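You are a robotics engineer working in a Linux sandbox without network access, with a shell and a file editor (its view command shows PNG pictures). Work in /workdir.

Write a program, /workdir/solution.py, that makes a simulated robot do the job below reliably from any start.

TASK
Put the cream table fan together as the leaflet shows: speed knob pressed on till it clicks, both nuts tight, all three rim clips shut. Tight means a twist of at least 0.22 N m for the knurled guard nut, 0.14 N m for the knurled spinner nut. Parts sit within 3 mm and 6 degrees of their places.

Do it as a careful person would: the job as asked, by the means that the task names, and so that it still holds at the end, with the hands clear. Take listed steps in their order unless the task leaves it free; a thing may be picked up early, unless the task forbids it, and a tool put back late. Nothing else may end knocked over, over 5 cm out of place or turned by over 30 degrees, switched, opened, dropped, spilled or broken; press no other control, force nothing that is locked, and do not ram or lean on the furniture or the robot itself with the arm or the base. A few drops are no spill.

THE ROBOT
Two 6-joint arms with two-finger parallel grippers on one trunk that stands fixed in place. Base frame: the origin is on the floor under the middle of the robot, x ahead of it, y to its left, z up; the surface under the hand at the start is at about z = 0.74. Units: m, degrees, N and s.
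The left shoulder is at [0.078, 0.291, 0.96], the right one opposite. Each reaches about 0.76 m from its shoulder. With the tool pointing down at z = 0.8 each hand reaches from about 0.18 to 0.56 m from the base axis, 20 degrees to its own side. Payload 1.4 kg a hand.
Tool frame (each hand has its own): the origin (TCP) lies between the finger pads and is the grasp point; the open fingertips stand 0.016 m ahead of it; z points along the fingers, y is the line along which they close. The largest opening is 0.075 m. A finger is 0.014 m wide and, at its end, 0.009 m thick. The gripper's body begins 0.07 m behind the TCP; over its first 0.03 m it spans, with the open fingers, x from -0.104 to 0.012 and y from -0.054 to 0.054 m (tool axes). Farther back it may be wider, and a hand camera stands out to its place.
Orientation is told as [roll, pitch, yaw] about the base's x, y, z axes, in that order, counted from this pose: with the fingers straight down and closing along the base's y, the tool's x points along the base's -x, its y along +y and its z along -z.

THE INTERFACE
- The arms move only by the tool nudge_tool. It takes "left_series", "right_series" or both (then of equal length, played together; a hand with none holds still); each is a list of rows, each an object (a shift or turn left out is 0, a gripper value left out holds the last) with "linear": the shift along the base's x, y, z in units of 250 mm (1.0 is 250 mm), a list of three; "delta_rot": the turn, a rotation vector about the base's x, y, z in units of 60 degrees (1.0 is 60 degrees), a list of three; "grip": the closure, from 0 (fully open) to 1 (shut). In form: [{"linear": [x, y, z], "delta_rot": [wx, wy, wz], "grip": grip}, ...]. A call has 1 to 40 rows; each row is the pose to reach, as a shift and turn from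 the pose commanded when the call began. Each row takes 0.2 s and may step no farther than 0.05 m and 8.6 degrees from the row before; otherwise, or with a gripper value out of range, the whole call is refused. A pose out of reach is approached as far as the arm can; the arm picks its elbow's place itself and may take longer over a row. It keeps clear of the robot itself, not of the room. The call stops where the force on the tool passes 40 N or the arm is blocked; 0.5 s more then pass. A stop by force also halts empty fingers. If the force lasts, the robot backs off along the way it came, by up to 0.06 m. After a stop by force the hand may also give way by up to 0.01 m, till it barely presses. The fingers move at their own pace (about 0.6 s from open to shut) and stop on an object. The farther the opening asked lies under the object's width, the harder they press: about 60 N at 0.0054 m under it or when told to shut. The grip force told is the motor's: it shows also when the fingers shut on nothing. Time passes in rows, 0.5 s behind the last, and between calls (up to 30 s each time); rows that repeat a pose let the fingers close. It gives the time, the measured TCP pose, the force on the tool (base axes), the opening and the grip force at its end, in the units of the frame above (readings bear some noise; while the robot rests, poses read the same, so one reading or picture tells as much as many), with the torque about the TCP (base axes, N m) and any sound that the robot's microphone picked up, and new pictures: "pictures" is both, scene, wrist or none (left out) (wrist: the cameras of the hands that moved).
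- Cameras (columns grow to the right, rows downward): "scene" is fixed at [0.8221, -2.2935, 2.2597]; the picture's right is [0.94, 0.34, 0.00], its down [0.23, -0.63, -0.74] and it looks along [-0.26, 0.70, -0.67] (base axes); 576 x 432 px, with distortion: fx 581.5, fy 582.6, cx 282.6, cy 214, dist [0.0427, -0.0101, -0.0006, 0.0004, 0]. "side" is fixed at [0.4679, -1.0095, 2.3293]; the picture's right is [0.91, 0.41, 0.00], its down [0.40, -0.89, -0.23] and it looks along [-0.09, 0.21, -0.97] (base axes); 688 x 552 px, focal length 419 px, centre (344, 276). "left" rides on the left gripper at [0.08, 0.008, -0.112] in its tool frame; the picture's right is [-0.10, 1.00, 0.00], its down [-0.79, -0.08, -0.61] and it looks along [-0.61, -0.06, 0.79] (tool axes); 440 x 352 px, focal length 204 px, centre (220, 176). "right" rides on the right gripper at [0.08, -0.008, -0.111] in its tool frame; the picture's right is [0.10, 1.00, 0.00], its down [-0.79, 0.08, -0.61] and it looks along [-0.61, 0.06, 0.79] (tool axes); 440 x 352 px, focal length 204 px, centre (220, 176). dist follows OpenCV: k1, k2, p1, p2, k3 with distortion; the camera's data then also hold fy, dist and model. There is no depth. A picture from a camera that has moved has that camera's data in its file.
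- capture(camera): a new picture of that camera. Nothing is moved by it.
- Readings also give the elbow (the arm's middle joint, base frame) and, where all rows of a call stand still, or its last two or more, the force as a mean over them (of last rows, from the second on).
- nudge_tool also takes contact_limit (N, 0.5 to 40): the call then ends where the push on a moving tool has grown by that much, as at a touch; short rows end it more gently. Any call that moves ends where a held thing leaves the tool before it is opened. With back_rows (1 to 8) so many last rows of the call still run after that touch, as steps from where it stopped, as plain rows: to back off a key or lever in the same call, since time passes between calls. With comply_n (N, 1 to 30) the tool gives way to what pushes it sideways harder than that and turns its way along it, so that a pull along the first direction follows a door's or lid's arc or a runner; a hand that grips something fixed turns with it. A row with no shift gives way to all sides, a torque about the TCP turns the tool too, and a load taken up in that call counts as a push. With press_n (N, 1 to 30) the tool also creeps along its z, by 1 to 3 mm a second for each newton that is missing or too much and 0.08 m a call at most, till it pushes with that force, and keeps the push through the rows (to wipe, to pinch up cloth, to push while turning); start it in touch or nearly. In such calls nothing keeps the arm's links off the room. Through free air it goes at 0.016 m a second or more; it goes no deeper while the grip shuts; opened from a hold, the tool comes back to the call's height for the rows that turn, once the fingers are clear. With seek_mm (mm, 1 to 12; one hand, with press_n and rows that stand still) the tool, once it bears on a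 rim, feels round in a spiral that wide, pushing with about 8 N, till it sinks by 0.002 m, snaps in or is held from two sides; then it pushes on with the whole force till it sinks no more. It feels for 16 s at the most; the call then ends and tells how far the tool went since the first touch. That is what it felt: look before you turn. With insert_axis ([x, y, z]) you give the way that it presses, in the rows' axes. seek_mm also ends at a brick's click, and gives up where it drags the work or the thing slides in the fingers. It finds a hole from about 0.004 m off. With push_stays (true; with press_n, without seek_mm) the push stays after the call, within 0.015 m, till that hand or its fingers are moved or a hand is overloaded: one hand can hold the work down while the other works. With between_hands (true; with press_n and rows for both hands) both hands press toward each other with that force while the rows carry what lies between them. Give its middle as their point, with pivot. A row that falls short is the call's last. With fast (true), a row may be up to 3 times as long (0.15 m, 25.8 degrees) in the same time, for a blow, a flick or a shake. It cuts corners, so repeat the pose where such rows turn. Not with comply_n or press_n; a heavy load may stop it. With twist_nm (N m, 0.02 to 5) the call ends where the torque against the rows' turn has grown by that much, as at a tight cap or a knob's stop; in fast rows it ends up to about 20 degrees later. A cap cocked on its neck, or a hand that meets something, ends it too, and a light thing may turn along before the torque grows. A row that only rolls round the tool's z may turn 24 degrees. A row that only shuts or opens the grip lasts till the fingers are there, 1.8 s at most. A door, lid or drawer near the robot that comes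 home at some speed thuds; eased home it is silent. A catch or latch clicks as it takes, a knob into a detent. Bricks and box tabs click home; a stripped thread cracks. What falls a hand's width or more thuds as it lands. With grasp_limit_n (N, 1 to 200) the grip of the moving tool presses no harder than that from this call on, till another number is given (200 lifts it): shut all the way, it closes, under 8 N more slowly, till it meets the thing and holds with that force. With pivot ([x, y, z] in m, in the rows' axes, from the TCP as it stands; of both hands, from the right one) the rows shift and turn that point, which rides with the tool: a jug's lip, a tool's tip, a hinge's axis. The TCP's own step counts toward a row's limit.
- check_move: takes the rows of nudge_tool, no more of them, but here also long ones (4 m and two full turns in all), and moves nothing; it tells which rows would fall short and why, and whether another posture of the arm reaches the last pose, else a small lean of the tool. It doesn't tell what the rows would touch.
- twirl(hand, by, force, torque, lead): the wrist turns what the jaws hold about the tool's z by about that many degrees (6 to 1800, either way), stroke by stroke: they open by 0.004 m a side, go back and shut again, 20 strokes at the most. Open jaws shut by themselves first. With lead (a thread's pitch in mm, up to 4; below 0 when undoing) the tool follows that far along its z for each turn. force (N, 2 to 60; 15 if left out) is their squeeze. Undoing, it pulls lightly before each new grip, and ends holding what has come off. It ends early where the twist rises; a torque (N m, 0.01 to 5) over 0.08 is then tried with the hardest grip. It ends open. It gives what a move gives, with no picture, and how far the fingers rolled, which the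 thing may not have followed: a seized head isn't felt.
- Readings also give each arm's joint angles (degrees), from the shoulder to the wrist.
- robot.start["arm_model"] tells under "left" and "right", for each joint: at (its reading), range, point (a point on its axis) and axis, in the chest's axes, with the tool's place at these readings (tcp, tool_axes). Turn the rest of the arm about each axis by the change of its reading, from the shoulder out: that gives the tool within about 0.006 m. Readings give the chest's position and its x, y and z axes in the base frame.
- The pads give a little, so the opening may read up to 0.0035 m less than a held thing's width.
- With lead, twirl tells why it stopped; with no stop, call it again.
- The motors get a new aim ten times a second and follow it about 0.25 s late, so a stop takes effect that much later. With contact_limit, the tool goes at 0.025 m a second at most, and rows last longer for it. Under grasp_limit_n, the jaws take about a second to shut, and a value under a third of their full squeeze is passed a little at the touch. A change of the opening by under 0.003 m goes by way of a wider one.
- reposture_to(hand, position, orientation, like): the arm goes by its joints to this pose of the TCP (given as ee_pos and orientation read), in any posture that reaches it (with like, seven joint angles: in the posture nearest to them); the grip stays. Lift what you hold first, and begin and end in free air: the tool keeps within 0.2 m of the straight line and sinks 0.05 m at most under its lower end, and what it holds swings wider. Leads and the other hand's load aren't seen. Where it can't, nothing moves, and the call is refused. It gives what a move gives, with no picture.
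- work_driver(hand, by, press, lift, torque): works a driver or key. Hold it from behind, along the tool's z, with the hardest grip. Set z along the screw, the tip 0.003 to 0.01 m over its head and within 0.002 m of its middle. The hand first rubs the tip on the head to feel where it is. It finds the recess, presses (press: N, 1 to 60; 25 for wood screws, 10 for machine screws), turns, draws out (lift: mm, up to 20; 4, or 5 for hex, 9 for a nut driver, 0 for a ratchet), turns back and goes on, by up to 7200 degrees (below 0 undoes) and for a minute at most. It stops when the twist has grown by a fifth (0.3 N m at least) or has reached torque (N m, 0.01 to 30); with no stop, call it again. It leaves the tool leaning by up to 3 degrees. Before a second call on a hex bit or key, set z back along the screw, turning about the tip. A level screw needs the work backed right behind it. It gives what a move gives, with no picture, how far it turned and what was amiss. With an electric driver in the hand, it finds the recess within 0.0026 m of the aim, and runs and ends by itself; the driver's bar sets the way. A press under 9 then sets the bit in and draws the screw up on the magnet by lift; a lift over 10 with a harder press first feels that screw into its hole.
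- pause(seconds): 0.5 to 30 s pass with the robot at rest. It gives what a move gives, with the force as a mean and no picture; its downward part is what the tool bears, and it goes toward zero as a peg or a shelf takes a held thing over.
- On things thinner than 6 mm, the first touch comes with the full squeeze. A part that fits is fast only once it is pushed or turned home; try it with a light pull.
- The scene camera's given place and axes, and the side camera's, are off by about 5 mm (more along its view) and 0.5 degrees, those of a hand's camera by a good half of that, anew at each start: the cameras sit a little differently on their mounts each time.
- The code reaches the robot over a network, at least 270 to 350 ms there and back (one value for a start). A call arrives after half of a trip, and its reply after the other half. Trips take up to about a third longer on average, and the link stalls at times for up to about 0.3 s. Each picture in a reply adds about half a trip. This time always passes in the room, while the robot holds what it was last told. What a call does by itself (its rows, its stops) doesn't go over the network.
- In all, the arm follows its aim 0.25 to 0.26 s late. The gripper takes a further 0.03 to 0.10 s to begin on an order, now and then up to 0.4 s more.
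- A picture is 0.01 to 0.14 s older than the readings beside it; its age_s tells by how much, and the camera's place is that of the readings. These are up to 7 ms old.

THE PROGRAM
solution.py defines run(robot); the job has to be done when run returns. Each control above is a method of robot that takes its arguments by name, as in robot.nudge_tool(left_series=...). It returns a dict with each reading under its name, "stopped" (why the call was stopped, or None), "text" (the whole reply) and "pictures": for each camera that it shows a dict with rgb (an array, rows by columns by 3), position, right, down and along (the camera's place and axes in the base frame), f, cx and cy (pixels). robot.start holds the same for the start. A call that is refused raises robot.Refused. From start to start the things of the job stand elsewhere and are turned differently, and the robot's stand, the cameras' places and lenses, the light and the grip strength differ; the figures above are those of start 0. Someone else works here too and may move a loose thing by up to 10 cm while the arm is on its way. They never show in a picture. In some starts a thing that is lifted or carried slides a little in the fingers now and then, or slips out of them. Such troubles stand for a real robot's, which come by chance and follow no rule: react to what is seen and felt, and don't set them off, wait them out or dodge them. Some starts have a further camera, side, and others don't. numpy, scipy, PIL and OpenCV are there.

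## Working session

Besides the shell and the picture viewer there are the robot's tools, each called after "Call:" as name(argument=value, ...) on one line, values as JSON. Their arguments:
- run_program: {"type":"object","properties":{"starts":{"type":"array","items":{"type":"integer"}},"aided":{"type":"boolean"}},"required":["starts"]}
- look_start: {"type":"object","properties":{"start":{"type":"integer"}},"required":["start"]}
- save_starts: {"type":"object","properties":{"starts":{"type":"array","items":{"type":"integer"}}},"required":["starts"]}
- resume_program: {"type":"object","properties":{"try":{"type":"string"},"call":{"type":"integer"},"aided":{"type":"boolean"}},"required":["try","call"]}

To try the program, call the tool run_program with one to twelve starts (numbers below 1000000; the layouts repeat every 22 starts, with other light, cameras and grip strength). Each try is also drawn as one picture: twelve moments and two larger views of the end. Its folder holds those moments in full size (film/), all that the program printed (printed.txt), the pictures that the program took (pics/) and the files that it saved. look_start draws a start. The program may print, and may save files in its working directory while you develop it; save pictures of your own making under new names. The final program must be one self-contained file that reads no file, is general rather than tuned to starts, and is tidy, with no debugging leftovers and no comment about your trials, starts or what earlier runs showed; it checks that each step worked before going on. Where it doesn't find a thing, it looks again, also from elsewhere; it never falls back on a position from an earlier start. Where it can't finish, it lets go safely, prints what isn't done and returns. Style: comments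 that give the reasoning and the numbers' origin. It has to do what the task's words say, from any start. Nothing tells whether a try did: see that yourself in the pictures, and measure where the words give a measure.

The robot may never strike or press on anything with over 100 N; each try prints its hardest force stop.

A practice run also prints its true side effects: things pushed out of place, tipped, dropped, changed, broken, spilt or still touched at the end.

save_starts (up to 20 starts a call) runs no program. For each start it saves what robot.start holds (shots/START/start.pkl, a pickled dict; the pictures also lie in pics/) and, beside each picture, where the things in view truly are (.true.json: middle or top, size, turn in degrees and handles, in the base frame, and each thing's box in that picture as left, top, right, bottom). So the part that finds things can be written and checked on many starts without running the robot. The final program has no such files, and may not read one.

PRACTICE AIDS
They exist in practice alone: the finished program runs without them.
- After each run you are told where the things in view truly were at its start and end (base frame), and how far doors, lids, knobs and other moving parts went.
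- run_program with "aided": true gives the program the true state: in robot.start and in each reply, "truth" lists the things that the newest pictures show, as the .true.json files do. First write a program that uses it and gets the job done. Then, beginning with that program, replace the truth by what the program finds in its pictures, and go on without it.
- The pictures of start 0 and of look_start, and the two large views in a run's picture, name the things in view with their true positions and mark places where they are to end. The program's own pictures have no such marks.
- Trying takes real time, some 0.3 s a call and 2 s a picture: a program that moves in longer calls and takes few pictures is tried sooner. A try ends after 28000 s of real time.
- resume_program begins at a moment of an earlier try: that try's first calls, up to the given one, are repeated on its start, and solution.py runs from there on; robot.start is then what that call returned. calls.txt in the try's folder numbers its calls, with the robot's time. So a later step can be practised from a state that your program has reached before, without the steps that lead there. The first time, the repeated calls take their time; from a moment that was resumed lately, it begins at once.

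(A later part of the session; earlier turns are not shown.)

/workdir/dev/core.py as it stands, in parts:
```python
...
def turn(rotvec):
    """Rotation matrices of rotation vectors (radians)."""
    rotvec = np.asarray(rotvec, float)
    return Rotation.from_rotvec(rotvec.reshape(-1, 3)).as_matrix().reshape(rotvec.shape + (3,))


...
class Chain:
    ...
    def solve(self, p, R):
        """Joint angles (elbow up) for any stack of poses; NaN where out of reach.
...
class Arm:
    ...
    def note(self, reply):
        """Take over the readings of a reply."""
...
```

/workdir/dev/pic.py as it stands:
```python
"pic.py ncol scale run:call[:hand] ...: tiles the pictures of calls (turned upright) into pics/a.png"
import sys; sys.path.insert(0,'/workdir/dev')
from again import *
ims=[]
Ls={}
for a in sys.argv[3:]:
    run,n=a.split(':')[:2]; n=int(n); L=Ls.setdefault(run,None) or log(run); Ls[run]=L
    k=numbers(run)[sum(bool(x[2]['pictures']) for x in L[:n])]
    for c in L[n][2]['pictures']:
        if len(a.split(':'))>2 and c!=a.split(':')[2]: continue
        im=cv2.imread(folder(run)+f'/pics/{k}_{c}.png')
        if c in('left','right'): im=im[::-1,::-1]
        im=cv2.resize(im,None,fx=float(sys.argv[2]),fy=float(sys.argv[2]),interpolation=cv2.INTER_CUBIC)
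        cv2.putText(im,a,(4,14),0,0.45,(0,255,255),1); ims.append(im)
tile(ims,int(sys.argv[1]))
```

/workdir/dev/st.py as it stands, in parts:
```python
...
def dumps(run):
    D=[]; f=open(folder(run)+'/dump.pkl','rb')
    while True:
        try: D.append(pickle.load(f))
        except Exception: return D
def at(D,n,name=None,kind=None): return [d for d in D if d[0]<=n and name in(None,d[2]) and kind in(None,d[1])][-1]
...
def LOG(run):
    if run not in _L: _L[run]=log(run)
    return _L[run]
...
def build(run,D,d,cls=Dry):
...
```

```bash
cd /workdir; cat src/c_move.py src/d_fit.py
```

```text
# ---------------------------------------------------------------- clearance

# Cross-sections of a finger: tool z, least and greatest x, thickness (from the task's
# figures and from the outline that one hand's camera sees of the other).
FINGER = np.array([[0.016, -0.008, 0.007, 0.006], [0.008, -0.015, 0.008, 0.009], [0.0, -0.021, 0.008, 0.010],
                   [-0.012, -0.031, 0.009, 0.014], [-0.025, -0.043, 0.009, 0.020], [-0.04, -0.058, 0.010, 0.030],
                   [-0.053, -0.092, 0.011, 0.038], [-0.066, -0.095, 0.012, 0.038]])
FINGER_POINTS = np.array([[x, y, z] for z, x0, x1, thick in FINGER for y in (0.0, thick)
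                          for x in np.linspace(x0, x1, 2 + int((x1 - x0) / 0.014))])
# Balls (x, y, z, radius) round the gripper's body, its motor, the camera and the camera's stalk.
HAND_BALLS = np.array([[x, y, -0.078, 0.017] for x in (-0.088, -0.06, -0.032, -0.004) for y in (-0.039, -0.013, 0.013, 0.039)]
                      + [[-0.044, 0, z, 0.031] for z in (-0.105, -0.135, -0.165)]
                      + [[0.088, y, -0.12, 0.016] for y in (-0.007, 0.007)]
                      + [[x, 0, -0.121, 0.012] for x in (0.02, 0.04, 0.06)])
FINGER_COUNT = 2 * len(FINGER_POINTS)
FOREARM = 6     # balls along it


def arm_balls(arm, q, width):
    """Centres and radii of balls that cover the fingers (first), the hand and the forearm (last)."""
    p, R, P, _ = arm.forward(q)
    finger = FINGER_POINTS + [0, width / 2, 0]
    local = np.r_[finger, finger * [1, -1, 1], HAND_BALLS[:, :3]]
    along = np.linspace(0, 1, FOREARM)[:, None]
    centres = np.concatenate([p[..., None, :] + local @ inverse(R), P[..., 4:5, :],
                              P[..., 3:4, :] * (1 - along) + P[..., 2:3, :] * along], -2)
    return centres, np.r_[np.zeros(FINGER_COUNT), HAND_BALLS[:, 3], 0.04, [0.045] * FOREARM]


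def tube(inner, outer, low, high, centre=(0.0, 0.0)):
    """Distance function of an upright tube; with an inner radius of 0 it is a full cylinder."""
    def distance(points):
        radius = norm(points[..., :2] - centre)
        out = np.maximum(radius - outer, inner - radius) if inner else radius - outer
        up = np.maximum(points[..., 2] - high, low - points[..., 2])
        return np.hypot(np.maximum(out, 0), np.maximum(up, 0)) + np.minimum(np.maximum(out, up), 0)
    return distance


def box(centre, half, R=np.eye(3)):
    """Distance function of a box."""
    def distance(points):
        out = np.abs((points - centre) @ R) - half
        return norm(np.maximum(out, 0)) + np.minimum(out.max(-1), 0)
    return distance


def clearance(obstacles, centres, radii):
    gap = np.full(centres.shape[:-2], 1.0)
    for distance in obstacles:
        gap = np.minimum(gap, (distance(centres) - radii).min(-1))
    return gap


def blend(start, end, shares):
    """Poses on the straight way between two poses."""
    (p0, R0), (p1, R1) = start, end
    shares = np.asarray(shares, float)[:, None]
    return p0 + shares * (p1 - p0), turn(shares * rotvec(R1 @ R0.T)) @ R0


# ---------------------------------------------------------------- motion

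STIFFNESS = 600.0   # N per m by which the command lies beyond what the hand touches
HOP = 0.014         # friction swallows up to 8 mm of a move that turns back
NO_LEAD = np.zeros(3), np.eye(3)


class Body:
    """The robot's controls, in true poses."""

    def __init__(self, robot):
        self.robot = robot
        self.arms = [Arm(robot.start, name) for name in HANDS]
        self.left, self.right = self.arms
        self.sounds = ""    # what the microphone has picked up
        self.take(robot.start)
        for arm in self.arms:
            arm.aim = arm.read      # the pose commanded last, from which a call's rows count

    def other(self, arm):
        return self.left if arm is self.right else self.right

    def take(self, reply):
        for arm in self.arms:
            arm.note(reply)
        self.sounds += reply.get("heard") or ""
        return reply

    def look(self, arm):
        return View(arm, self.robot.capture(camera=arm.name)["pictures"][arm.name], self.other(arm))

    def play(self, arm, p, R, width=None, **options):
        """Command a series of poses, given as they are read."""
        rows = [{"linear": (shift / 0.25).tolist(), "delta_rot": (np.degrees(swing) / 60).tolist()}
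                for shift, swing in zip(p - arm.aim[0], rotvec(R @ arm.aim[1].T))]
        if width is not None:
            for row in rows:
                row["grip"] = float(np.clip(1 - width / OPEN, 0, 1))
        try:
            reply = self.take(self.robot.nudge_tool(**{arm.name + "_series": rows}, **options))
        except self.robot.Refused as why:
            raise Trouble(f"a move of the {arm.name} hand was refused: {why}")
        # After a stop the robot goes on from where the hand is.
        arm.aim = arm.read if reply["stopped"] else (p[-1], R[-1])
        return reply

    def stay(self, arm, rows, **options):
        """Play rows that stand still."""
        return self.play(arm, np.array([arm.aim[0]] * rows), np.array([arm.aim[1]] * rows), **options)

    def lag(self, arm, push=0.0):
        """The shift and turn by which the command lies beyond the hand, with a push (N) downward added.

        Friction and a load account for a centimetre at most; any more would press on something."""
        shift, swing = arm.aim[0] - arm.read[0], rotvec(arm.aim[1] @ arm.read[1].T)
        return (shift * 0.01 / max(norm(shift), 0.01) - push / STIFFNESS * UP,
                turn(swing * 0.06 / max(norm(swing), 0.06)))

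    def follow(self, arm, path, lead=NO_LEAD, push=0.0, step=0.035, swing=7.5, **options):
        """Follow a dense path of true joint angles, easing in and out; returns the last reply.

        lead: a shift and turn by which the command is to run ahead of the path.
        push: N with which fingertips that are in touch bear down. The wrist is far softer than the
              arm, so a command that merely lay lower would push sideways as much as down."""
        p, R = arm.reading_for(path + push * arm.strain(path))
        p, R = np.r_[[arm.aim[0]], p + lead[0]], np.r_[[arm.aim[1]], lead[1] @ R]
        cost = np.maximum(norm(np.diff(p, axis=0)) / step, np.degrees(norm(rotvec(R[1:] @ inverse(R[:-1])))) / swing)
        cost = np.r_[0, np.cumsum(cost + 1e-9)]
        count = int(np.ceil(cost[-1])) + 1
        pace = np.r_[0.5, np.ones(count - 2), 0.5] if count > 2 else np.array([0.5, 0.5])
        places = np.interp(np.cumsum(pace) / pace.sum() * cost[-1], cost, np.arange(len(cost)))
        poses = [blend((p[k], R[k]), (p[k + 1], R[k + 1]), [place - k])
                 for place, k in zip(places, np.minimum(places.astype(int), len(p) - 2))]
        p, R = (np.concatenate(part + part[-1:]) for part in zip(*poses))
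        for first in range(0, len(p), 40):
            reply = self.play(arm, p[first:first + 40], R[first:first + 40], **options)
            if reply["stopped"]:
                break
        return reply

    def trace(self, arm, p, R, **options):
        """Go through a dense series of true poses."""
        path = arm.solve(p, R)
        if np.isnan(path).any():
            raise Trouble(f"the {arm.name} hand cannot reach {np.round(p[-1], 3)}")
        return self.follow(arm, path, **options)

    def line(self, arm, p, R=None, **options):
        """Go straight to a true pose."""
        start = arm.pose()
        return self.trace(arm, *blend(start, (p, start[1] if R is None else R), np.linspace(0, 1, 11)[1:]), **options)

    def settle(self, arm, p, R, within=0.0006, tries=3):
        """Come down on a pose by a hop; returns by how much it is missed.

        The joints' friction leaves a millimetre or two of a sideways move undone, and sets that free on the way
        down. After a hop the hand lags behind its command just as it will further down, to about 0.4 mm."""
        hop = next((hop for hop in (HOP, HOP / 2) if arm.margin(arm.solve(p + hop * UP, R)) > 0), 0.0)
        heights = hop * np.sin(np.linspace(0, np.pi, 11))[1:, None]
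        for _ in range(tries):
            self.trace(arm, p + heights * UP, np.array([R] * len(heights)), lead=self.lag(arm), step=0.003, swing=4)
            miss, swing = arm.pose()[0] - p, np.degrees(norm(rotvec(R @ arm.pose()[1].T)))
            if norm(miss * [1, 1, 0.4]) < within and swing < 1000 * within:
                break
        return norm(miss)

    def lean_on(self, arm, push=0.0):
        """Push down with so many N from where the hand is; with none, the hand goes slack."""
        return self.follow(arm, arm.joints()[None], push=push, step=0.005, swing=2)

    def grip(self, arm, width, force=200.0):
        """Open the fingers to a width, or shut them (width 0) with a force."""
        return self.stay(arm, 2, width=width, grasp_limit_n=force)


# ---------------------------------------------------------------- fitting shapes to pictures

def circle(radius, z, centre=(0.0, 0.0)):
    count = 72 if radius > 0.03 else 36
    return heading(np.arange(count) * 360 / count) * radius + [*centre, z]


def lathe(*profile, centre=(0.0, 0.0)):
    return np.concatenate([circle(radius, z, centre) for radius, z in profile])


def block(x, y, z):
    return np.array([[a, b, c] for a in x for b in y for c in z])


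def hull_of(pixels):
    """Indices of the convex outline, in the order in which (dy, -dx) points outward."""
    return cv2.convexHull(pixels.astype(np.float32), clockwise=False, returnPoints=False)[:, 0]


def inside(outline, pixels, grow):
    """Which pixels lie in a convex outline that is grown by so many pixels."""
    sides = unit(np.roll(outline, -1, 0) - outline)
    normals = np.c_[sides[:, 1], -sides[:, 0]]
    return (pixels @ normals.T - (outline * normals).sum(1)).max(1) < grow


def hand_solids(tool_pose, width):
    """Convex pieces of a hand: each finger in two parts, the body and the motor."""
    finger = FINGER_POINTS + [0, width / 2, 0]
    parts = [piece * [1, side, 1] for side in (1, -1)
             for piece in (finger[finger[:, 2] > -0.045], finger[finger[:, 2] < -0.035])]
    parts += [block((-0.104, 0.012), (-0.054, 0.054), (-0.056, -0.09)),
              lathe((0.03, -0.09), (0.03, -0.2), centre=(-0.044, 0))]
    return [tool_pose[0] + part @ tool_pose[1].T for part in parts]


def gripper_mask(view, grow):
    """Pixels that the camera's own gripper covers."""
    mask = np.zeros(view.rgb.shape[:2], np.uint8)
    for solid in hand_solids(view.tool(), view.width):
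        cv2.fillConvexPoly(mask, cv2.convexHull(view.project(solid).round().astype(np.int32)), 1)
    return cv2.dilate(mask, np.ones((2 * grow + 1,) * 2, np.uint8)) > 0


class Shape:
    """What a thing shows to a camera, in its own frame (z up from its foot).

    solids: convex clouds of points; the outline of their union counts.
    marks:  convex clouds that stand out from the solids by their colour.
    rings:  flat closed curves, each with what to expect of the brightness: +1 brighter inside,
            -1 darker inside, 0 either, WIRE a thin bright line."""

    def __init__(self, solids=(), marks=(), rings=()):
        self.solids, self.marks, self.rings = list(solids), list(marks), list(rings)

    def contour(self, view, pose, covers):
        """Visible contour points (own frame), their outward normals in the picture, and their kinds."""
        place = lambda points: pose[0] + points @ pose[1].T

        def outline(points):
            pixels = view.project(points)
            return pixels[hull_of(pixels)], norm(points.mean(0) - view.p)

        in_front = lambda points: ((points - view.p) @ view.R[:, 2]).min() > 0.03
        blinds = [outline(c) for c in covers if in_front(c)]
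        own = [outline(place(s)) for s in self.solids]
        found = [np.zeros((0, 6))]
        items = [(s, 0) for s in self.solids + self.marks] + self.rings
        for k, (points, kind) in enumerate(items):
            if not in_front(place(points)):
                continue
            pixels = view.project(place(points))
            order = hull_of(pixels)
            order = np.r_[order, order[0]]
            length = np.r_[0, np.cumsum(norm(np.diff(pixels[order], axis=0)))]
            at = np.arange(0.5, length[-1], max(1.5, length[-1] / 150))
            walk = lambda values, s: np.stack([np.interp(s % length[-1], length, c) for c in values[order].T], 1)
            local = walk(points, at)
            world = place(local)
            where, tangent = view.project(world), unit(walk(pixels, at + 1) - walk(pixels, at - 1))
            keep = ((where > 4) & (where < np.array(view.rgb.shape[1::-1]) - 5)).all(1)
            keep[keep] = ~view.covered()[where[keep, 1].astype(int), where[keep, 0].astype(int)]
            for shade, depth in blinds:
                keep &= ~(inside(shade, where, 1) & (norm(world - view.p) > depth - 0.01))
            for j, (shade, depth) in enumerate(own):
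                if k < len(own) and j != k:
                    keep &= ~inside(shade, where, 1)
                elif len(own) <= k < len(own) + len(self.marks):
                    keep &= ~(inside(shade, where, 1) & (norm(place(points).mean(0) - view.p) > depth + 0.004))
            found.append(np.c_[local, tangent[:, 1], -tangent[:, 0], np.full(len(at), kind)][keep])
        found = np.concatenate(found)
        return found[:, :3], found[:, 3:5], found[:, 5]


WIRE = 2


def find_edges(view, pixels, normals, kinds, reach):
    """How far along each normal the best edge lies (pixels), and how strong it is."""
    steps = np.arange(-reach - 2, reach + 2.01, 0.5)
    spots = pixels[:, None] + steps[:, None] * normals[:, None]
    along = normals[:, None, ::-1] * [1, -1]
    profile = sum(cv2.remap(view.levels(), (spots + s * along).astype(np.float32), None, cv2.INTER_CUBIC,
                            borderMode=cv2.BORDER_REPLICATE) for s in (-0.7, 0, 0.7)) / 3
    slope = profile[:, 4:-2] - profile[:, 2:-4]
    light = profile.mean(2)
    ridge = light[:, 3:-3] - (light[:, :-6] + light[:, 6:]) / 2
    kinds = kinds[:, None]
    # A change of hue counts double: cream and the bench may be equally bright.
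    mean = slope.mean(2)
    strength = np.sqrt(mean ** 2 + 4 * slope.var(2))
    strength = np.where(kinds == 0, strength, np.where(kinds == WIRE, ridge, strength * (kinds * mean < 0)))
    steps = steps[3:-3]
    peak = (strength[:, 1:-1] >= strength[:, :-2]) & (strength[:, 1:-1] > strength[:, 2:])
    worth = peak * np.sqrt(np.maximum(strength[:, 1:-1], 0)) * np.exp(-0.5 * (steps[1:-1] / reach) ** 2)
    row, best = np.arange(len(pixels)), worth.argmax(1) + 1
    a, b, c = (strength[row, best + d] for d in (-1, 0, 1))
    offset = steps[best] + 0.5 * np.clip((a - c) / np.minimum(2 * (a - 2 * b + c), -1e-6), -0.5, 0.5)
    return offset, b * (worth.max(1) > 0)


class Fit:
    """A pose found by fit(), with the share of the visible contour that the pictures bear out."""

    def __init__(self, pose, support):
        self.pose, self.support = pose, support


EDGE = 6.0      # grey levels per pixel from which a change is an edge, not grain


def fit(shape, views, guess, doubt, reaches, covers=(), axes=np.eye(3), pivot=None):
    """Move a shape from a guessed pose till its contours lie on the edges in the views.

    doubt: how far the guess may be off along the three axes (m) and about them (degrees), at a pivot.
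    reaches: how far (pixels) edges are sought, round by round."""
    p, R = guess
    to_pivot = np.eye(6)
    if pivot is not None:
        to_pivot[3:, :3] = np.cross(np.eye(3), pivot - p)
    axes = to_pivot @ np.kron(np.eye(2), axes)
    # Glare swells or shrinks a whole outline by half a pixel; each view gets a term for that.
    pull = np.eye(6 + len(views)) / 0.5 ** 2
    pull[:6, :6] = axes / np.maximum(np.r_[doubt[:3], np.radians(doubt[3:])], 1e-6) ** 2 @ axes.T
    for reach in reaches:
        slopes, offsets, strengths, owners = [], [], [], []
        for k, view in enumerate(views):
            local, normals, kinds = shape.contour(view, (p, R), list(covers) + view.others)
            if len(local) < 6:
                continue
            lever = local @ R.T
            offset, strength = find_edges(view, view.project(p + lever), normals, kinds, reach)
            seen = (p + lever - view.p) @ view.R
            by_shift = np.c_[normals, -(normals * seen[:, :2]).sum(1) / seen[:, 2]] * (view.f / seen[:, 2:]) @ view.R.T
            slopes.append(np.c_[by_shift, np.cross(lever, by_shift), kinds != WIRE])
            offsets.append(offset)
            strengths.append(strength)
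            owners.append(np.full(len(local), k))
        if not slopes:
            return Fit(guess, 0.0)
        slopes, offsets, strengths, owners = map(np.concatenate, (slopes, offsets, strengths, owners))
        J = np.c_[slopes[:, :6], slopes[:, 6:] * (owners[:, None] == np.arange(len(views)))]
        away = np.r_[p - guess[0], rotvec(R @ guess[1].T), np.zeros(len(views))]
        step = np.zeros(J.shape[1])
        for tolerance in np.geomspace(reach, reach / 4, 4):
            # Neighbouring contour points err together, so each counts as good to a pixel only.
            weight = np.clip(strengths / (2 * EDGE), 0, 1) ** 2 / (1 + ((offsets - J @ step) / tolerance) ** 2) ** 2
            step = np.linalg.solve(J.T @ (J * weight[:, None]) + pull, J.T @ (weight * offsets) - pull @ away)
        p, R = p + step[:3], turn(step[3:6]) @ R
    good = (np.abs(offsets - J @ step) < 0.8) & (strengths > EDGE)
    return Fit((p, R), good.sum() / max(len(good), 30))     # a scrap of contour proves nothing
```

```bash
cd /workdir; export OMP_NUM_THREADS=1 OPENBLAS_NUM_THREADS=1; python3 dev/pic.py 3 1.3 032_start131:403 032_start131:405 032_start131:406 032_start131:409 032_start131:420
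```

```text
(no output)
```

View /workdir/pics/a.png

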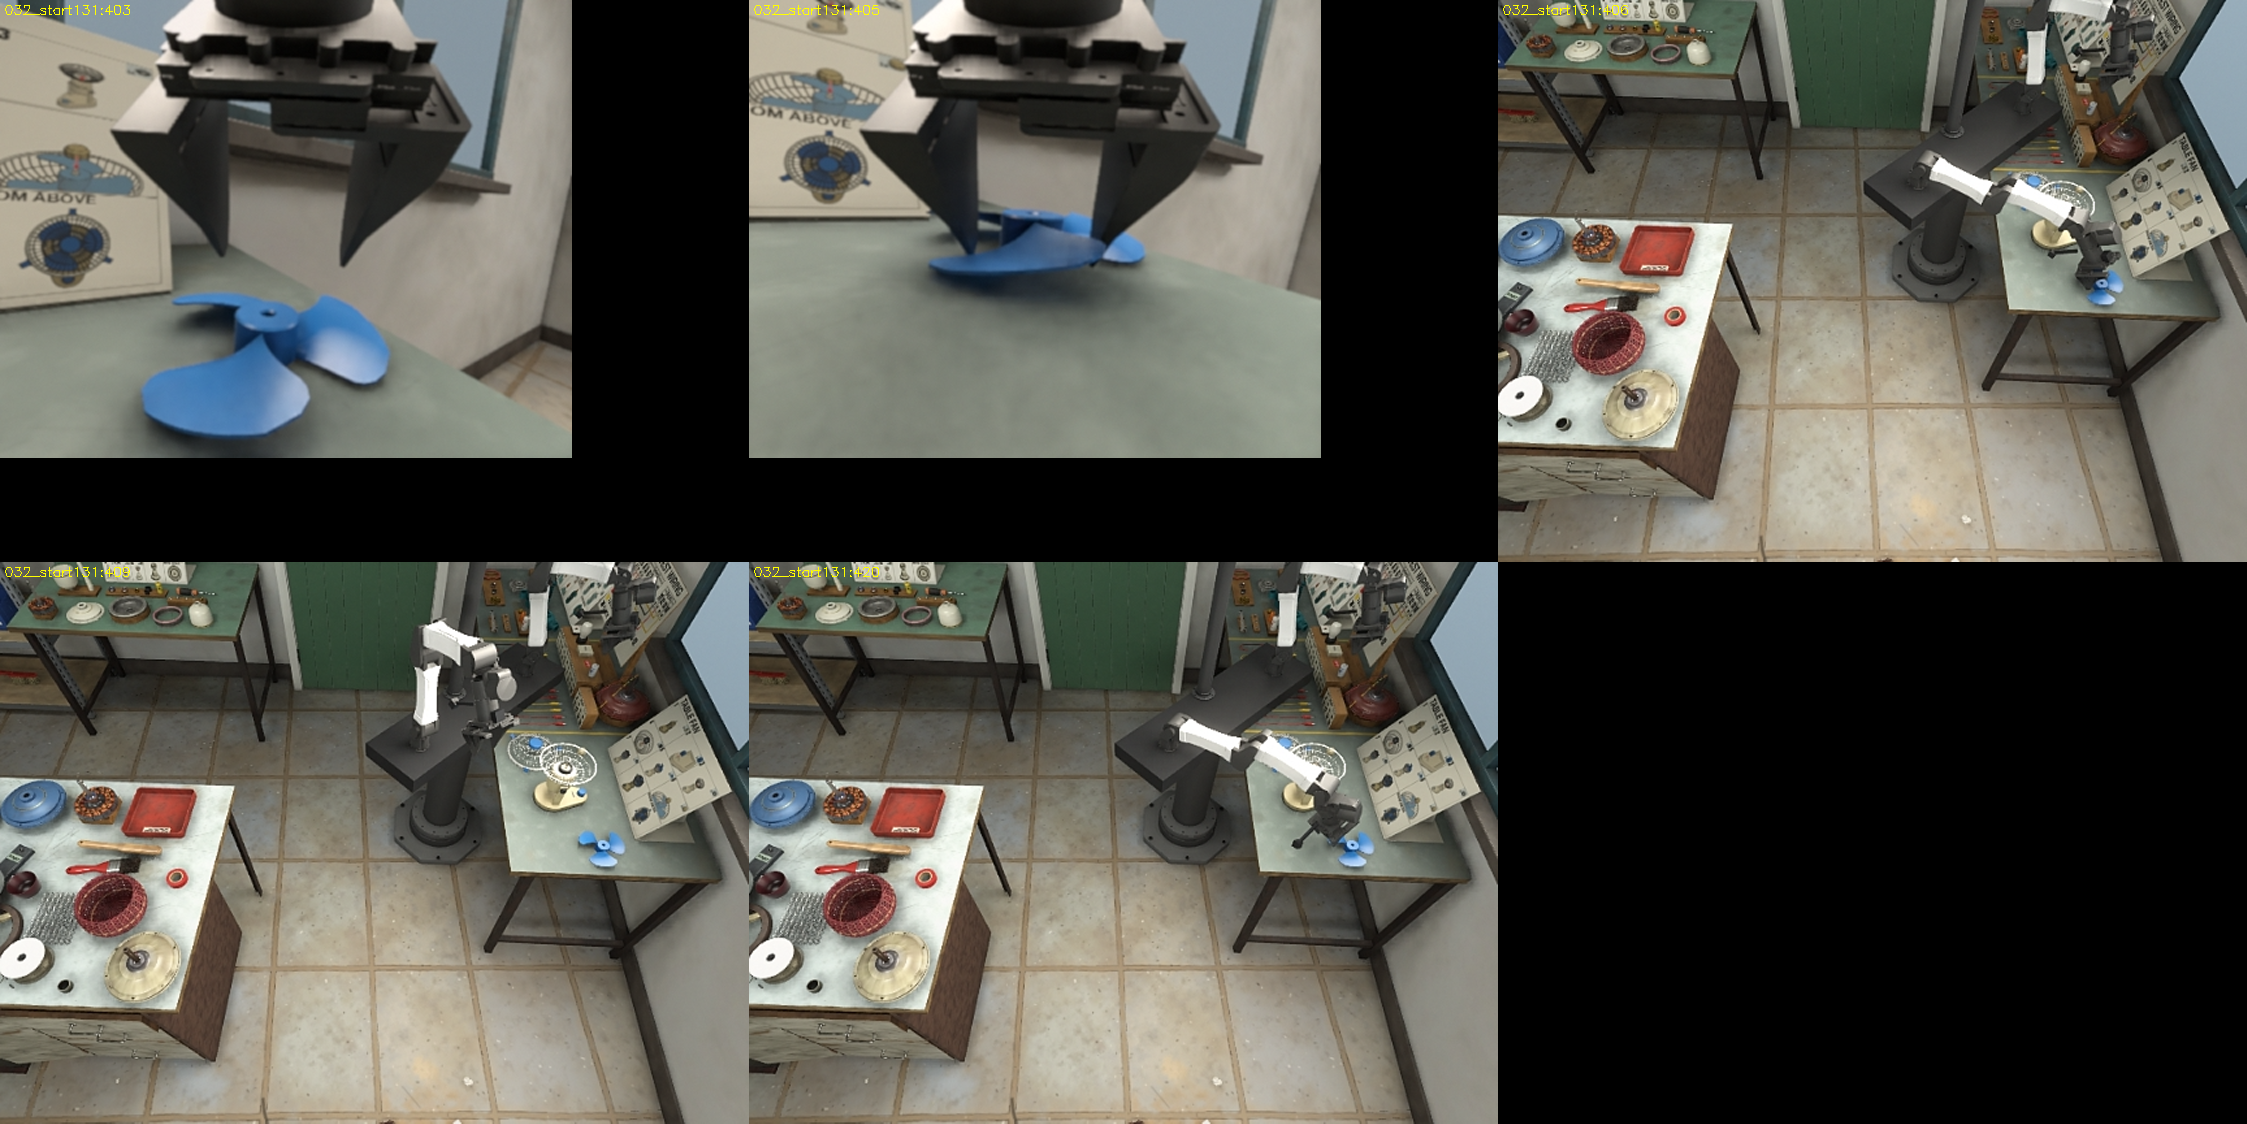

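```bash
cd /workdir; export OMP_NUM_THREADS=1 OPENBLAS_NUM_THREADS=1; sed -n 60,321p src/a_base.py
```

```text
def bearing(v):
    v = np.asarray(v)
    return np.degrees(np.arctan2(v[..., 1], v[..., 0]))


def heading(degrees):
    a = np.radians(degrees)
    return np.stack([np.cos(a), np.sin(a), np.zeros_like(a)], -1)


def angle_about(axis, u, v):
    """Signed angle (radians) that takes u to v round the axis."""
    return np.arctan2(np.cross(u, v) @ axis, (u * v).sum(-1) - (u @ axis) * (v @ axis))


def relative(frame, pose):
    """A pose, told in a frame."""
    return frame[1].T @ (pose[0] - frame[0]), frame[1].T @ pose[1]


def compose(frame, pose):
    return frame[0] + apply(frame[1], pose[0]), frame[1] @ pose[1]


def raised(pose, height):
    return pose[0] + height * UP, pose[1]


def grid(*axes):
    """All combinations of the axes' values, as one flat array for each axis."""
    return [values.ravel() for values in np.meshgrid(*axes, indexing="ij")]


def tool(azimuth, lean, roll=0.0):
    """Tool axes: fingers leaning from straight down towards an azimuth, then rolled."""
    return spin(azimuth) @ about([0, -1, 0], np.asarray(lean, float)) @ DOWN @ spin(roll)


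# ---------------------------------------------------------------- arms

class Chain:
    """Geometry of a six-joint arm, given at the joint angles `home`."""

    def __init__(self, home, limits, points, axes, tcp, frame):
        self.home, self.limits, self.points, self.axes, self.tcp, self.frame = home, limits, points, axes, tcp, frame

    def moved(self, shift, R):
        return Chain(self.home, self.limits, self.points @ R.T + shift, self.axes @ R.T,
                     R @ self.tcp + shift, R @ self.frame)

    def forward(self, q):
        """TCP, tool axes, and each joint's point and axis, for any stack of joint angles."""
        R, t = np.broadcast_to(np.eye(3), q.shape[:-1] + (3, 3)), np.zeros(q.shape[:-1] + (3,))
        points, axes = [], []
        for i in range(6):
            points.append(R @ self.points[i] + t)
            axes.append(R @ self.axes[i])
            R = R @ turn((q[..., i] - self.home[i])[..., None] * self.axes[i])
            t = points[-1] - R @ self.points[i]
        return R @ self.tcp + t, R @ self.frame, np.stack(points, -2), np.stack(axes, -2)

    def solve(self, p, R):
        """Joint angles (elbow up) for any stack of poses; NaN where out of reach.

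        Joints 2 to 4 are parallel and joints 5 and 6 meet in a point that lies in the
        arm's plane, so the angles follow one after the other."""
        P, A = self.points, self.axes
        normal, z0 = A[1], self.frame[:, 2]
        wrist0 = P[5] + A[5] * ((P[4] - P[5]) @ A[5])
        wrist = p + R @ (self.frame.T @ (wrist0 - self.tcp))
        d1 = angle_about(A[0], np.cross(normal, UP), wrist - P[0])
        undo = turn(-d1[..., None] * A[0])
        wrist, R = apply(undo, wrist - P[0]) + P[0], undo @ R
        side = np.sign(np.cross(normal, z0) @ A[4])
        pitch = angle_about(normal, A[4], side * np.cross(normal, R[..., 2]))
        pitched = turn(pitch[..., None] * normal)
        R = inverse(pitched) @ R
        d5 = angle_about(A[4], z0, R[..., 2])
        d6 = angle_about(A[5], self.frame[:, 0], apply(turn(-d5[..., None] * A[4]), R[..., 0]))
        span = wrist + pitched @ (P[3] - wrist0) - P[1]
        upper, fore = P[2] - P[1], P[3] - P[2]
        bend = (norm(span) ** 2 - upper @ upper - fore @ fore) / (2 * norm(upper) * norm(fore))
        d3 = np.arccos(np.clip(bend, -1, 1)) - angle_about(normal, upper, fore)
        d2 = angle_about(normal, upper + turn(d3[..., None] * normal) @ fore, span)
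        q = self.home + np.stack([d1, d2, d3, pitch - d2 - d3, d5, d6], -1)
        middle = self.limits.mean(1)
        q = middle + wrap(q - middle, 2 * np.pi)
        return np.where((np.abs(bend) < 1)[..., None], q, np.nan)


class Arm:
    """One arm: its readings, and the errors that separate them from the truth."""

    # Rough masses (kg) of the links behind joints 2 to 6; they only shape the sag,
    # whose size is calibrated.
    MASSES = (1.3, 0.9, 0.4, 0.4, 0.7)
    # The errors: 6 joint zeros (rad); the camera's shift (m) and turn (rad) on its mount; the sag
    # of joints 2 to 4 (rad per N m); the shoulder's shift and turn on the trunk.
    EXPECTED = np.r_[np.zeros(12), np.radians([0.05, 0.13, 0.33]), np.zeros(6)]
    SPREAD = np.r_[np.radians([2, 0.5, 0.5, 2, 2, 2]), [0.004] * 3, np.radians([0.25] * 3),
                   np.radians([0.015, 0.05, 0.08]), [0.0015] * 3, np.radians([0.3] * 3)]
    # Play in the gears (rad): the upright first joint trails its motor, the wrist
    # joints hang to the side that gravity pulls them to.
    TRAIL = np.radians(0.11)
    HANG = np.radians([0, 0, 0, 0.2, 0.25, 0])
    # N m per rad by which a joint's command lies beyond it, from the force that is read in pushes.
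    SPRINGS = np.array([80.0, 80.0, 80.0, 10.0, 10.0, 10.0])

    def __init__(self, start, name):
        model = start["arm_model"][name]
        self.name = name
        self.side = 1 if name == "left" else -1
        self.told = Chain(np.radians(model["at"])[REAL_JOINTS], np.radians(model["range"])[REAL_JOINTS],
                          np.array(model["point"])[REAL_JOINTS], unit(np.array(model["axis"])[REAL_JOINTS]),
                          np.array(model["tcp"]), turn(rotvec(np.array(model["tool_axes"]).T))
                          ).moved(np.array(start["chest position"]), np.array(start["chest axes"]).T)
        self.levelled = self.told       # the same arm, once the trunk's own lean is known
        self.q = self.told.home.copy()  # joint readings
        self.trailing = 0.0             # side of the first joint's play, -1 to 1
        self.set_errors(self.EXPECTED)

    def set_errors(self, errors):
        self.errors = errors.copy()
        self.shoulder = self.levelled.points[0]
        R = turn(errors[18:21])
        chain = self.levelled.moved(errors[15:18] + self.shoulder - R @ self.shoulder, R)
        self.forward, self.solve = chain.forward, chain.solve

    def margin(self, q):
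        """Degrees by which true joint angles keep from the nearest limit (-99 where out of reach).

        The straight arm is a limit too: each mm of reach that is left counts as 1.5 degrees."""
        P, A = self.told.points, self.told.axes
        upper, fore = P[2] - P[1], P[3] - P[2]
        bend = q[..., 2] - self.told.home[2] + angle_about(A[1], upper, fore)
        reach = 1500 * (norm(upper) + norm(fore)) * (1 - np.cos(bend / 2))
        q = q - self.errors[:6]
        room = np.degrees(np.minimum(q - self.told.limits[:, 0], self.told.limits[:, 1] - q))
        return np.nan_to_num(np.minimum(room.min(-1), reach), nan=-99.0)

    def weight(self, q):
        """Torque of gravity about each joint."""
        _, R, P, A = self.told.forward(q)
        middles = ((P[..., 1, :] + P[..., 2, :]) / 2, (P[..., 2, :] + P[..., 3, :]) / 2,
                   P[..., 3, :], P[..., 4, :], P[..., 5, :] + 0.03 * R[..., 2])
        torque = np.zeros(q.shape)
        for link, (middle, mass) in enumerate(zip(middles, self.MASSES), 1):
            moment = np.cross(middle[..., None, :] - P, -9.8 * mass * UP)
            torque[..., :link + 1] += (moment * A).sum(-1)[..., :link + 1]
        return torque

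    def strain(self, q):
        """How far the joints' commands must lie beyond q for the fingertips to push straight down with 1 N."""
        p, R, P, A = self.forward(q)
        return -np.cross(A, (p + 0.016 * R[..., 2])[..., None, :] - P)[..., 2] / self.SPRINGS

    def bias(self, q, trailing):
        """What the true joint angles have beyond the readings q."""
        torque = self.weight(q)
        bias = self.errors[:6] + self.HANG * np.tanh(torque / 0.1)
        bias[..., 0] -= self.TRAIL * trailing
        bias[..., 1:4] += self.errors[12:15] * torque[..., 1:4]
        return bias

    def correct(self, q, trailing, p, R):
        """True pose of something on the hand that is read at p, R."""
        p0, R0 = self.told.forward(q)[:2]
        p1, R1 = self.forward(q + self.bias(q, trailing))[:2]
        return p1 + R1 @ R0.T @ (p - p0), R1 @ R0.T @ R

    def note(self, reply):
        """Take over the readings of a reply."""
        axes = Rotation.from_euler("xyz", reply[self.name + "_orientation"], degrees=True).as_matrix() @ DOWN
        self.read = np.array(reply[self.name + "_ee_pos"]), axes
        q = np.radians(reply[self.name + "_joint angles"])[REAL_JOINTS]
        finer = self.told.solve(*self.read)     # the pose is told more finely than the angles
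        if np.abs(finer - q).max() < 0.02:
            q = finer
        self.trailing = float(np.clip(self.trailing + (q[0] - self.q[0]) / self.TRAIL, -1, 1))
        self.q = q
        self.width = reply[self.name + "_grip_width"]
        self.gripping = reply[self.name + "_grasp_force"] > 5

    def pose(self):
        """True pose of the tool."""
        return self.correct(self.q, self.trailing, *self.read)

    def joints(self):
        """True joint angles."""
        return self.q + self.bias(self.q, self.trailing)

    def reading_for(self, q):
        """The poses that are read when the true joint angles are q."""
        near = q - self.bias(q - self.errors[:6], self.trailing)
        return self.told.forward(q - self.bias(near, self.trailing))[:2]


# ---------------------------------------------------------------- cameras

class View:
    """A picture of a hand's camera, with the camera's true place."""

    def __init__(self, arm, picture, other):
        self.arm, self.q, self.trailing = arm, arm.q.copy(), arm.trailing
        self.width, self.read_tool = arm.width, arm.read
        self.others = hand_solids(other.pose(), other.width)
        self.rgb = np.asarray(picture["rgb"])[..., :3]
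        self.f = picture["f"]
        # The data count from a pixel's corner, the arrays from its middle.
        self.centre = np.array([picture["cx"], picture["cy"]]) - 0.5
        axes = np.array([picture["right"], picture["down"], picture["along"]]).T
        self.read = np.array(picture["position"], float), turn(rotvec(axes))
        self.p, self.R = self.modelled()
        self._levels = self._covered = None

    def modelled(self):
        """The camera's place as the arm's readings and errors give it."""
        p, R = self.arm.correct(self.q, self.trailing, *self.read)
        hand = R @ self.read[1].T @ self.read_tool[1]
        return p + hand @ self.arm.errors[6:9], turn(hand @ self.arm.errors[9:12]) @ R

    def tool(self):
        """The tool's pose that goes with the camera's place."""
        p, R = self.arm.correct(self.q, self.trailing, *self.read_tool)
        eye, axes = self.modelled()
        return self.p + self.R @ axes.T @ (p - eye), self.R @ axes.T @ R

    def match_up(self, seen, true):
        """Move the camera so that what it shows at one pose comes to be at another."""
        self.p, self.R = compose(true, relative(seen, (self.p, self.R)))

    def levels(self):
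        if self._levels is None:
            self._levels = cv2.GaussianBlur(self.rgb.astype(np.float32), (0, 0), 0.5)
        return self._levels

    def covered(self):
        if self._covered is None:
            self._covered = gripper_mask(self, 2)
        return self._covered

    def hidden(self, covers):
        """Pixels that the hands or some convex solids cover."""
        mask = self.covered().astype(np.uint8)
        for solid in list(covers) + self.others:
            if ((solid - self.p) @ self.R[:, 2]).min() > 0.03:
                cv2.fillConvexPoly(mask, cv2.convexHull(self.project(solid).round().astype(np.int32)), 1)
        return mask > 0

    def project(self, points):
        local = (points - self.p) @ self.R
        return self.f * local[..., :2] / np.maximum(local[..., 2:], 1e-3) + self.centre

    def rays(self, pixels):
        flat = (np.asarray(pixels, float) - self.centre) / self.f
        return unit(np.concatenate([flat, np.ones_like(flat[..., :1])], -1) @ self.R.T)

    def on_plane(self, pixels, z):
        rays = self.rays(pixels)
        return self.p + rays * ((z - self.p[2]) / rays[..., 2:])
```

```bash
cd /workdir; export OMP_NUM_THREADS=1 OPENBLAS_NUM_THREADS=1; cat > /tmp/a.py <<'E'
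import sys; sys.path.insert(0,'/workdir/dev')
from st import *
np.set_printoptions(linewidth=200,suppress=True,precision=3)
run='032_start131'; L=LOG(run); D=dumps(run); b=build(run,D,at(D,405))
arm=b.right
for n in (408,419):
    name,kw,r=L[n]; 
    prev=[x for x in L[:n] if 'right_ee_pos' in x[2]][-1][2]
    print(n,prev['right_joint angles'],prev['right_ee_pos'],prev['right_orientation'],'->',r['right_joint angles'],r['right_ee_pos'],r['right_orientation'],r['clock']-prev['clock'])
    print(r['text'][:600])
    rows=kw['right_series']; print(len(rows))
    arm.note(prev); p0,R0=arm.read
    P=p0+0.25*np.array([x['linear'] for x in rows]); R=turn(np.radians(60*np.array([x['delta_rot'] for x in rows])))@R0
    q=arm.chain.solve(P,R) if hasattr(arm,'chain') else None
    print(np.c_[np.arange(1,len(rows)+1),P,np.degrees(q)].round(3))
print(np.degrees(arm.levelled.limits))
E
python3 /tmp/a.py
```

```text
408 [19.2, 70.7, 0.0, 42.8, 19.1, 99.6, 8.5] [0.6941, -0.1023, 0.8102] [-0.3, -48.0, 6.6] -> [-16.8, -15.4, 0.0, 98.7, 65.8, 90.5, -3.5] [0.3193, -0.3827, 1.0739] [-2.6, -30.9, -12.7] 5.199999999999818
clock: 1039.6
left_ee_pos: [0.2883, 0.3929, 1.0422]
left_orientation: [-0.9, -23.2, 21.0]
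left_wrist_force: [-0.4, -0.2, 0.0]
left_torque: [0.01, -0.01, 0.0]
left_grip_width: 0.057
left_grasp_force: 0.1
left_joint angles: [-22.9, -15.6, 0.0, 104.1, 68.3, 88.4, -1.7]
left_elbow: [0.0131, 0.2789, 1.2156]
right_ee_pos: [0.3193, -0.3827, 1.0739]
right_orientation: [-2.6, -30.9, -12.7]
right_wrist_force: [0.9, -0.3, 1.6]
right_torque: [0.01, 0.03, -0.03]
right_grip_width: 0.0641
right_grasp_force: 0.1
right_joint angles: [-16.8, -15.4, 0.0, 98.7, 65.8, 90.5, -3.5]
right_elbow: [0.0122, -0.2843, 1.2
19AttributeError: 'NoneType' object has no attribute 'degrees'

The above exception was the direct cause of the following exception:

Traceback (most recent call last):
  File "/tmp/a.py", line 15, in <module>
    print(np.c_[np.arange(1,len(rows)+1),P,np.degrees(q)].round(3))
                                           ~~~~~~~~~~^^^
TypeError: loop of ufunc does not support argument 0 of type NoneType which has no callable degrees method
```

```bash
cd /workdir; export OMP_NUM_THREADS=1 OPENBLAS_NUM_THREADS=1; sed -i "s/q=arm.chain.solve(P,R) if hasattr(arm,'chain') else None/q=arm.told.solve(P,R)/; s/print(r\['text'\]\[:600\])/print(r['text'][-300:])/" /tmp/a.py; python3 /tmp/a.py; grep -l "was blocked" runs/03*/trace.txt
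```

```text
408 [19.2, 70.7, 0.0, 42.8, 19.1, 99.6, 8.5] [0.6941, -0.1023, 0.8102] [-0.3, -48.0, 6.6] -> [-16.8, -15.4, 0.0, 98.7, 65.8, 90.5, -3.5] [0.3193, -0.3827, 1.0739] [-2.6, -30.9, -12.7] 5.199999999999818
122, -0.2843, 1.2136]
right joints allow a turn about the tool's z of: [130.0, -120.0]
chest position: [0.0001, 0.0, 0.9599]
chest axes: [[1.0, 0.0, 0.0], [0.0, 1.0, 0.0], [0.0, 0.0, 1.0]]
stops so far: 1
stopped in row 19 (right hand): the arm was blocked; the commanded pose is now the measured one
19
[[  1.      0.692  -0.116   0.821  18.04   68.312  44.797  20.22   99.357   8.103]
 [  2.      0.687  -0.143   0.842  15.826  63.513  48.687  22.338  98.888   7.327]
 [  3.      0.678  -0.17    0.862  13.604  58.707  52.592  24.454  98.418   6.544]
 [  4.      0.667  -0.197   0.881  11.372  53.877  56.538  26.56   97.946   5.755]
 [  5.      0.653  -0.223   0.9     9.124  49.036  60.492  28.677  97.471   4.955]
 [  6.      0.636  -0.248   0.917   6.859  44.157  64.503  30.785  96.992   4.145]
 [  7.      0.616  -0.272   0.933   4.57   39.251  68.539  32.906  96.508   3.321]
 [  8.      0.594  -0.295   0.948   2.254  34.31   72.611  35.038  96.018   2.479]
 [  9.      0.569  -0.314   0.963   0.119  29.163  76.645  37.493  95.507   1.584]
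 [ 10.      0.542  -0.331   0.976  -2.042  23.977  80.706  39.973  94.988   0.667]
 [ 11.      0.512  -0.347   0.987  -4.238  18.748  84.801  42.476  94.46   -0.274]
 [ 12.      0.482  -0.36    0.997  -6.475  13.466  88.938  45.006  93.922  -1.245]
 [ 13.      0.45   -0.372   1.004  -8.76    8.122  93.127  47.563  93.373  -2.249]
 [ 14.      0.416  -0.381   1.01  -11.103   2.709  97.369  50.154  92.809  -3.295]
 [ 15.      0.382  -0.388   1.013 -13.517  -2.781 101.667  52.788  92.229  -4.396]
 [ 16.      0.348  -0.392   1.014 -16.02   -8.357 106.027  55.471  91.629  -5.565]
 [ 17.      0.313  -0.394   1.012 -18.634 -14.03  110.456  58.21   91.004  -6.824]
 [ 18.      0.296  -0.394   1.011 -19.993 -16.906 112.698  59.604  90.68   -7.495]
 [ 19.      0.296  -0.394   1.011 -19.993 -16.906 112.698  59.604  90.68   -7.495]]
419 [-16.8, -15.4, 0.0, 99.6, 65.1, 90.5, -3.5] [0.3196, -0.3828, 1.0704] [-2.6, -30.7, -12.7] -> [10.2, 63.9, 0.0, 43.3, 33.1, 66.8, -61.1] [0.6915, -0.1554, 0.8609] [-30.3, -35.0, 89.6] 4.7999999999999545
0.3152, -0.2551, 1.075]
right joints allow a turn about the tool's z of: [20.0, -50.0]
chest position: [0.0001, 0.0, 0.9599]
chest axes: [[1.0, 0.0, 0.0], [0.0, 1.0, 0.0], [0.0, 0.0, 1.0]]
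stops so far: 2
stopped in row 17 (right hand): the arm was blocked; the commanded pose is now the measured one
17
[[  1.      0.336  -0.382   1.068 -15.833 -12.621  98.196  63.497  89.636  -5.642]
 [  2.      0.37   -0.378   1.067 -13.786  -6.747  93.817  61.316  87.865  -9.935]
 [  3.      0.404  -0.371   1.064 -11.792  -1.016  89.54   59.191  86.136 -14.125]
 [  4.      0.437  -0.363   1.058  -9.845   4.586  85.357  57.117  84.447 -18.223]
 [  5.      0.469  -0.353   1.051  -7.938  10.074  81.258  55.087  82.794 -22.238]
 [  6.      0.499  -0.34    1.041  -6.067  15.462  77.232  53.096  81.173 -26.179]
 [  7.      0.528  -0.326   1.029  -4.228  20.764  73.268  51.141  79.58  -30.055]
 [  8.      0.556  -0.31    1.016  -2.416  25.988  69.363  49.214  78.012 -33.873]
 [  9.      0.581  -0.293   1.001  -0.627  31.142  65.518  47.307  76.467 -37.64 ]
 [ 10.      0.605  -0.274   0.984   1.14   36.245  61.704  45.429  74.939 -41.365]
 [ 11.      0.626  -0.254   0.966   2.89   41.306  57.917  43.576  73.427 -45.055]
 [ 12.      0.645  -0.232   0.947   4.626  46.319  54.179  41.726  71.929 -48.711]
 [ 13.      0.661  -0.21    0.927   6.349  51.316  50.436  39.906  70.44  -52.344]
 [ 14.      0.675  -0.187   0.906   8.064  56.282  46.728  38.086  68.961 -55.955]
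 [ 15.      0.686  -0.163   0.884   9.77   61.242  43.01   36.288  67.487 -59.552]
 [ 16.      0.691  -0.151   0.872  10.621  63.729  41.13   35.405  66.752 -61.346]
 [ 17.      0.691  -0.151   0.872  10.621  63.729  41.13   35.405  66.752 -61.346]]
[[-148.  173.]
 [ -88.  118.]
 [   2.  175.]
 [ -88.   88.]
 [   2.  178.]
 [-118.  118.]]
runs/030_start87/trace.txt
runs/032_start131/trace.txt
```

```bash
cd /workdir; export OMP_NUM_THREADS=1 OPENBLAS_NUM_THREADS=1; cat > /tmp/a.py <<'E'
import sys; sys.path.insert(0,'/workdir/dev')
from st import *
np.set_printoptions(linewidth=200,suppress=True,precision=3)
run=sys.argv[1]; L=LOG(run); D=dumps(run); b=build(run,D,at(D,int(sys.argv[2])))
arm=getattr(b,sys.argv[4]); h=arm.name
arm.note(L[0][2]); aim=arm.read
for n,(name,kw,r) in enumerate(L):
    if name!='nudge_tool' or h+'_series' not in kw: continue
    rows=kw[h+'_series']; x=rows[-1]
    aim=aim[0]+0.25*np.array(x['linear']),turn(np.radians(60*np.array(x['delta_rot'])))@aim[1]
    arm.note(r)
    if int(sys.argv[2])<=n<=int(sys.argv[3]):
        print(n,len(rows),r['clock'],'aim',aim[0],'lag',(1000*(aim[0]-arm.read[0])).round(1),'q',np.degrees(arm.q).round(1),'dq',np.degrees(arm.told.solve(*aim)-arm.q).round(1),r[h+'_wrist_force'],(r['stopped'] or '')[:60])
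    if r['stopped']: aim=arm.read
E
python3 /tmp/a.py 032_start131 398 420 right; grep "was blocked" runs/030_start87/trace.txt | cut -c1-150 | head; grep -c . runs/032_start131/trace.txt;  grep " go(right" runs/032_start131/trace.txt | tail -5
```

```text
400 2 1021.9 aim [ 0.322 -0.385  1.064] lag [-0.3  0.3 -0.7] q [-17.3 -16.1 101.8  62.5  90.2  -3.7] dq [ 0.  -0.2  0.3 -0.2  0.   0.2] [-0.3, -0.3, 0.5] 
401 19 1026.9 aim [ 0.712 -0.096  0.862] lag [2.7 2.6 5.3] q [18.9 65.2 47.7 12.2 99.1  8. ] dq [ 0.1  0.3 -1.4  0.4  0.   0.2] [-4.7, -1.9, 0.0] 
402 3 1028.4 aim [ 0.712 -0.095  0.854] lag [-2.2  1.8 -5.1] q [19.  66.2 46.  12.1 99.2  8.1] dq [ 0.2 -0.1  1.1 -0.8 -0.1  0.1] [-1.9, -1.3, -0.5] 
404 8 1031.3 aim [ 0.725 -0.089  0.82 ] lag [2.8 3.7 4.6] q [19.2 74.2 39.5 11.3 99.6  8.6] dq [ 0.2  1.  -2.8  1.3  0.1  0.2] [-10.2, -3.6, 1.2] 
407 5 1034.4 aim [ 0.721 -0.093  0.863] lag [27.   9.8 53.1] q [19.2 70.7 42.9 19.2 99.6  8.5] dq [ 0.   0.3 -7.8 -0.2  0.   0.1] [-35.3, -13.3, -2.6] 
408 19 1039.6 aim [ 0.323 -0.384  1.064] lag [ 3.3 -1.4 -9.9] q [-16.8 -15.5  98.8  65.7  90.5  -3.6] dq [-0.2 -0.9  3.4 -3.5 -0.3 -0. ] [0.9, -0.3, 1.6] stopped in row 19 (right hand): the arm was blocked; the com
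419 17 1065.7 aim [ 0.691 -0.151  0.876] lag [-1.   4.5 14.9] q [ 10.2  63.9  43.4  33.   66.8 -61.1] dq [ 0.3 -0.4 -2.4  2.7 -0.3 -0.2] [-1.8, -0.7, -1.8] stopped in row 17 (right hand): the arm was blocked; the com
 224   549   !! right stopped in row 15 (right hand): the arm was blocked; the commanded pose is now the measured one | stops so far: 2, the hardest a
 224   549   XX go the right hand was stopped in row 15 (right hand): the arm was blocked; the commanded pose is now the measured one
 224   549   XX watch the right hand was stopped in row 15 (right hand): the arm was blocked; the commanded pose is now the measured one
 224   549 XX find_again the right hand was stopped in row 15 (right hand): the arm was blocked; the commanded pose is now the measured one
544
 227   483   go(right,([ 0.326 -0.347  1.02 ],.)) -> True off[0.6 0.8 0.6] lag[-0.4  0.2 -0.8] 
 229   486   go(right,([ 0.28 -0.38  1.04],.)) -> True off[-1.1  0.9 -0.5] lag[ 1.1 -1.   0.7] 
 244   530       go(right,([ 0.459 -0.19   0.959],.)) -> True off[ 6.2 -2.4  0.2] lag[-7.2  2.1 -1.5] 
 271   592     go(right,([ 0.28 -0.38  1.04],.)) -> True off[0.5 0.  0.2] lag[-0.5 -0.1  0. ] 
 402  1028         go(right,([ 0.687 -0.14   0.81 ],.)) -> True off[ 2.4 -1.8  4.9] lag[-2.2  1.8 -5.1] 
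```

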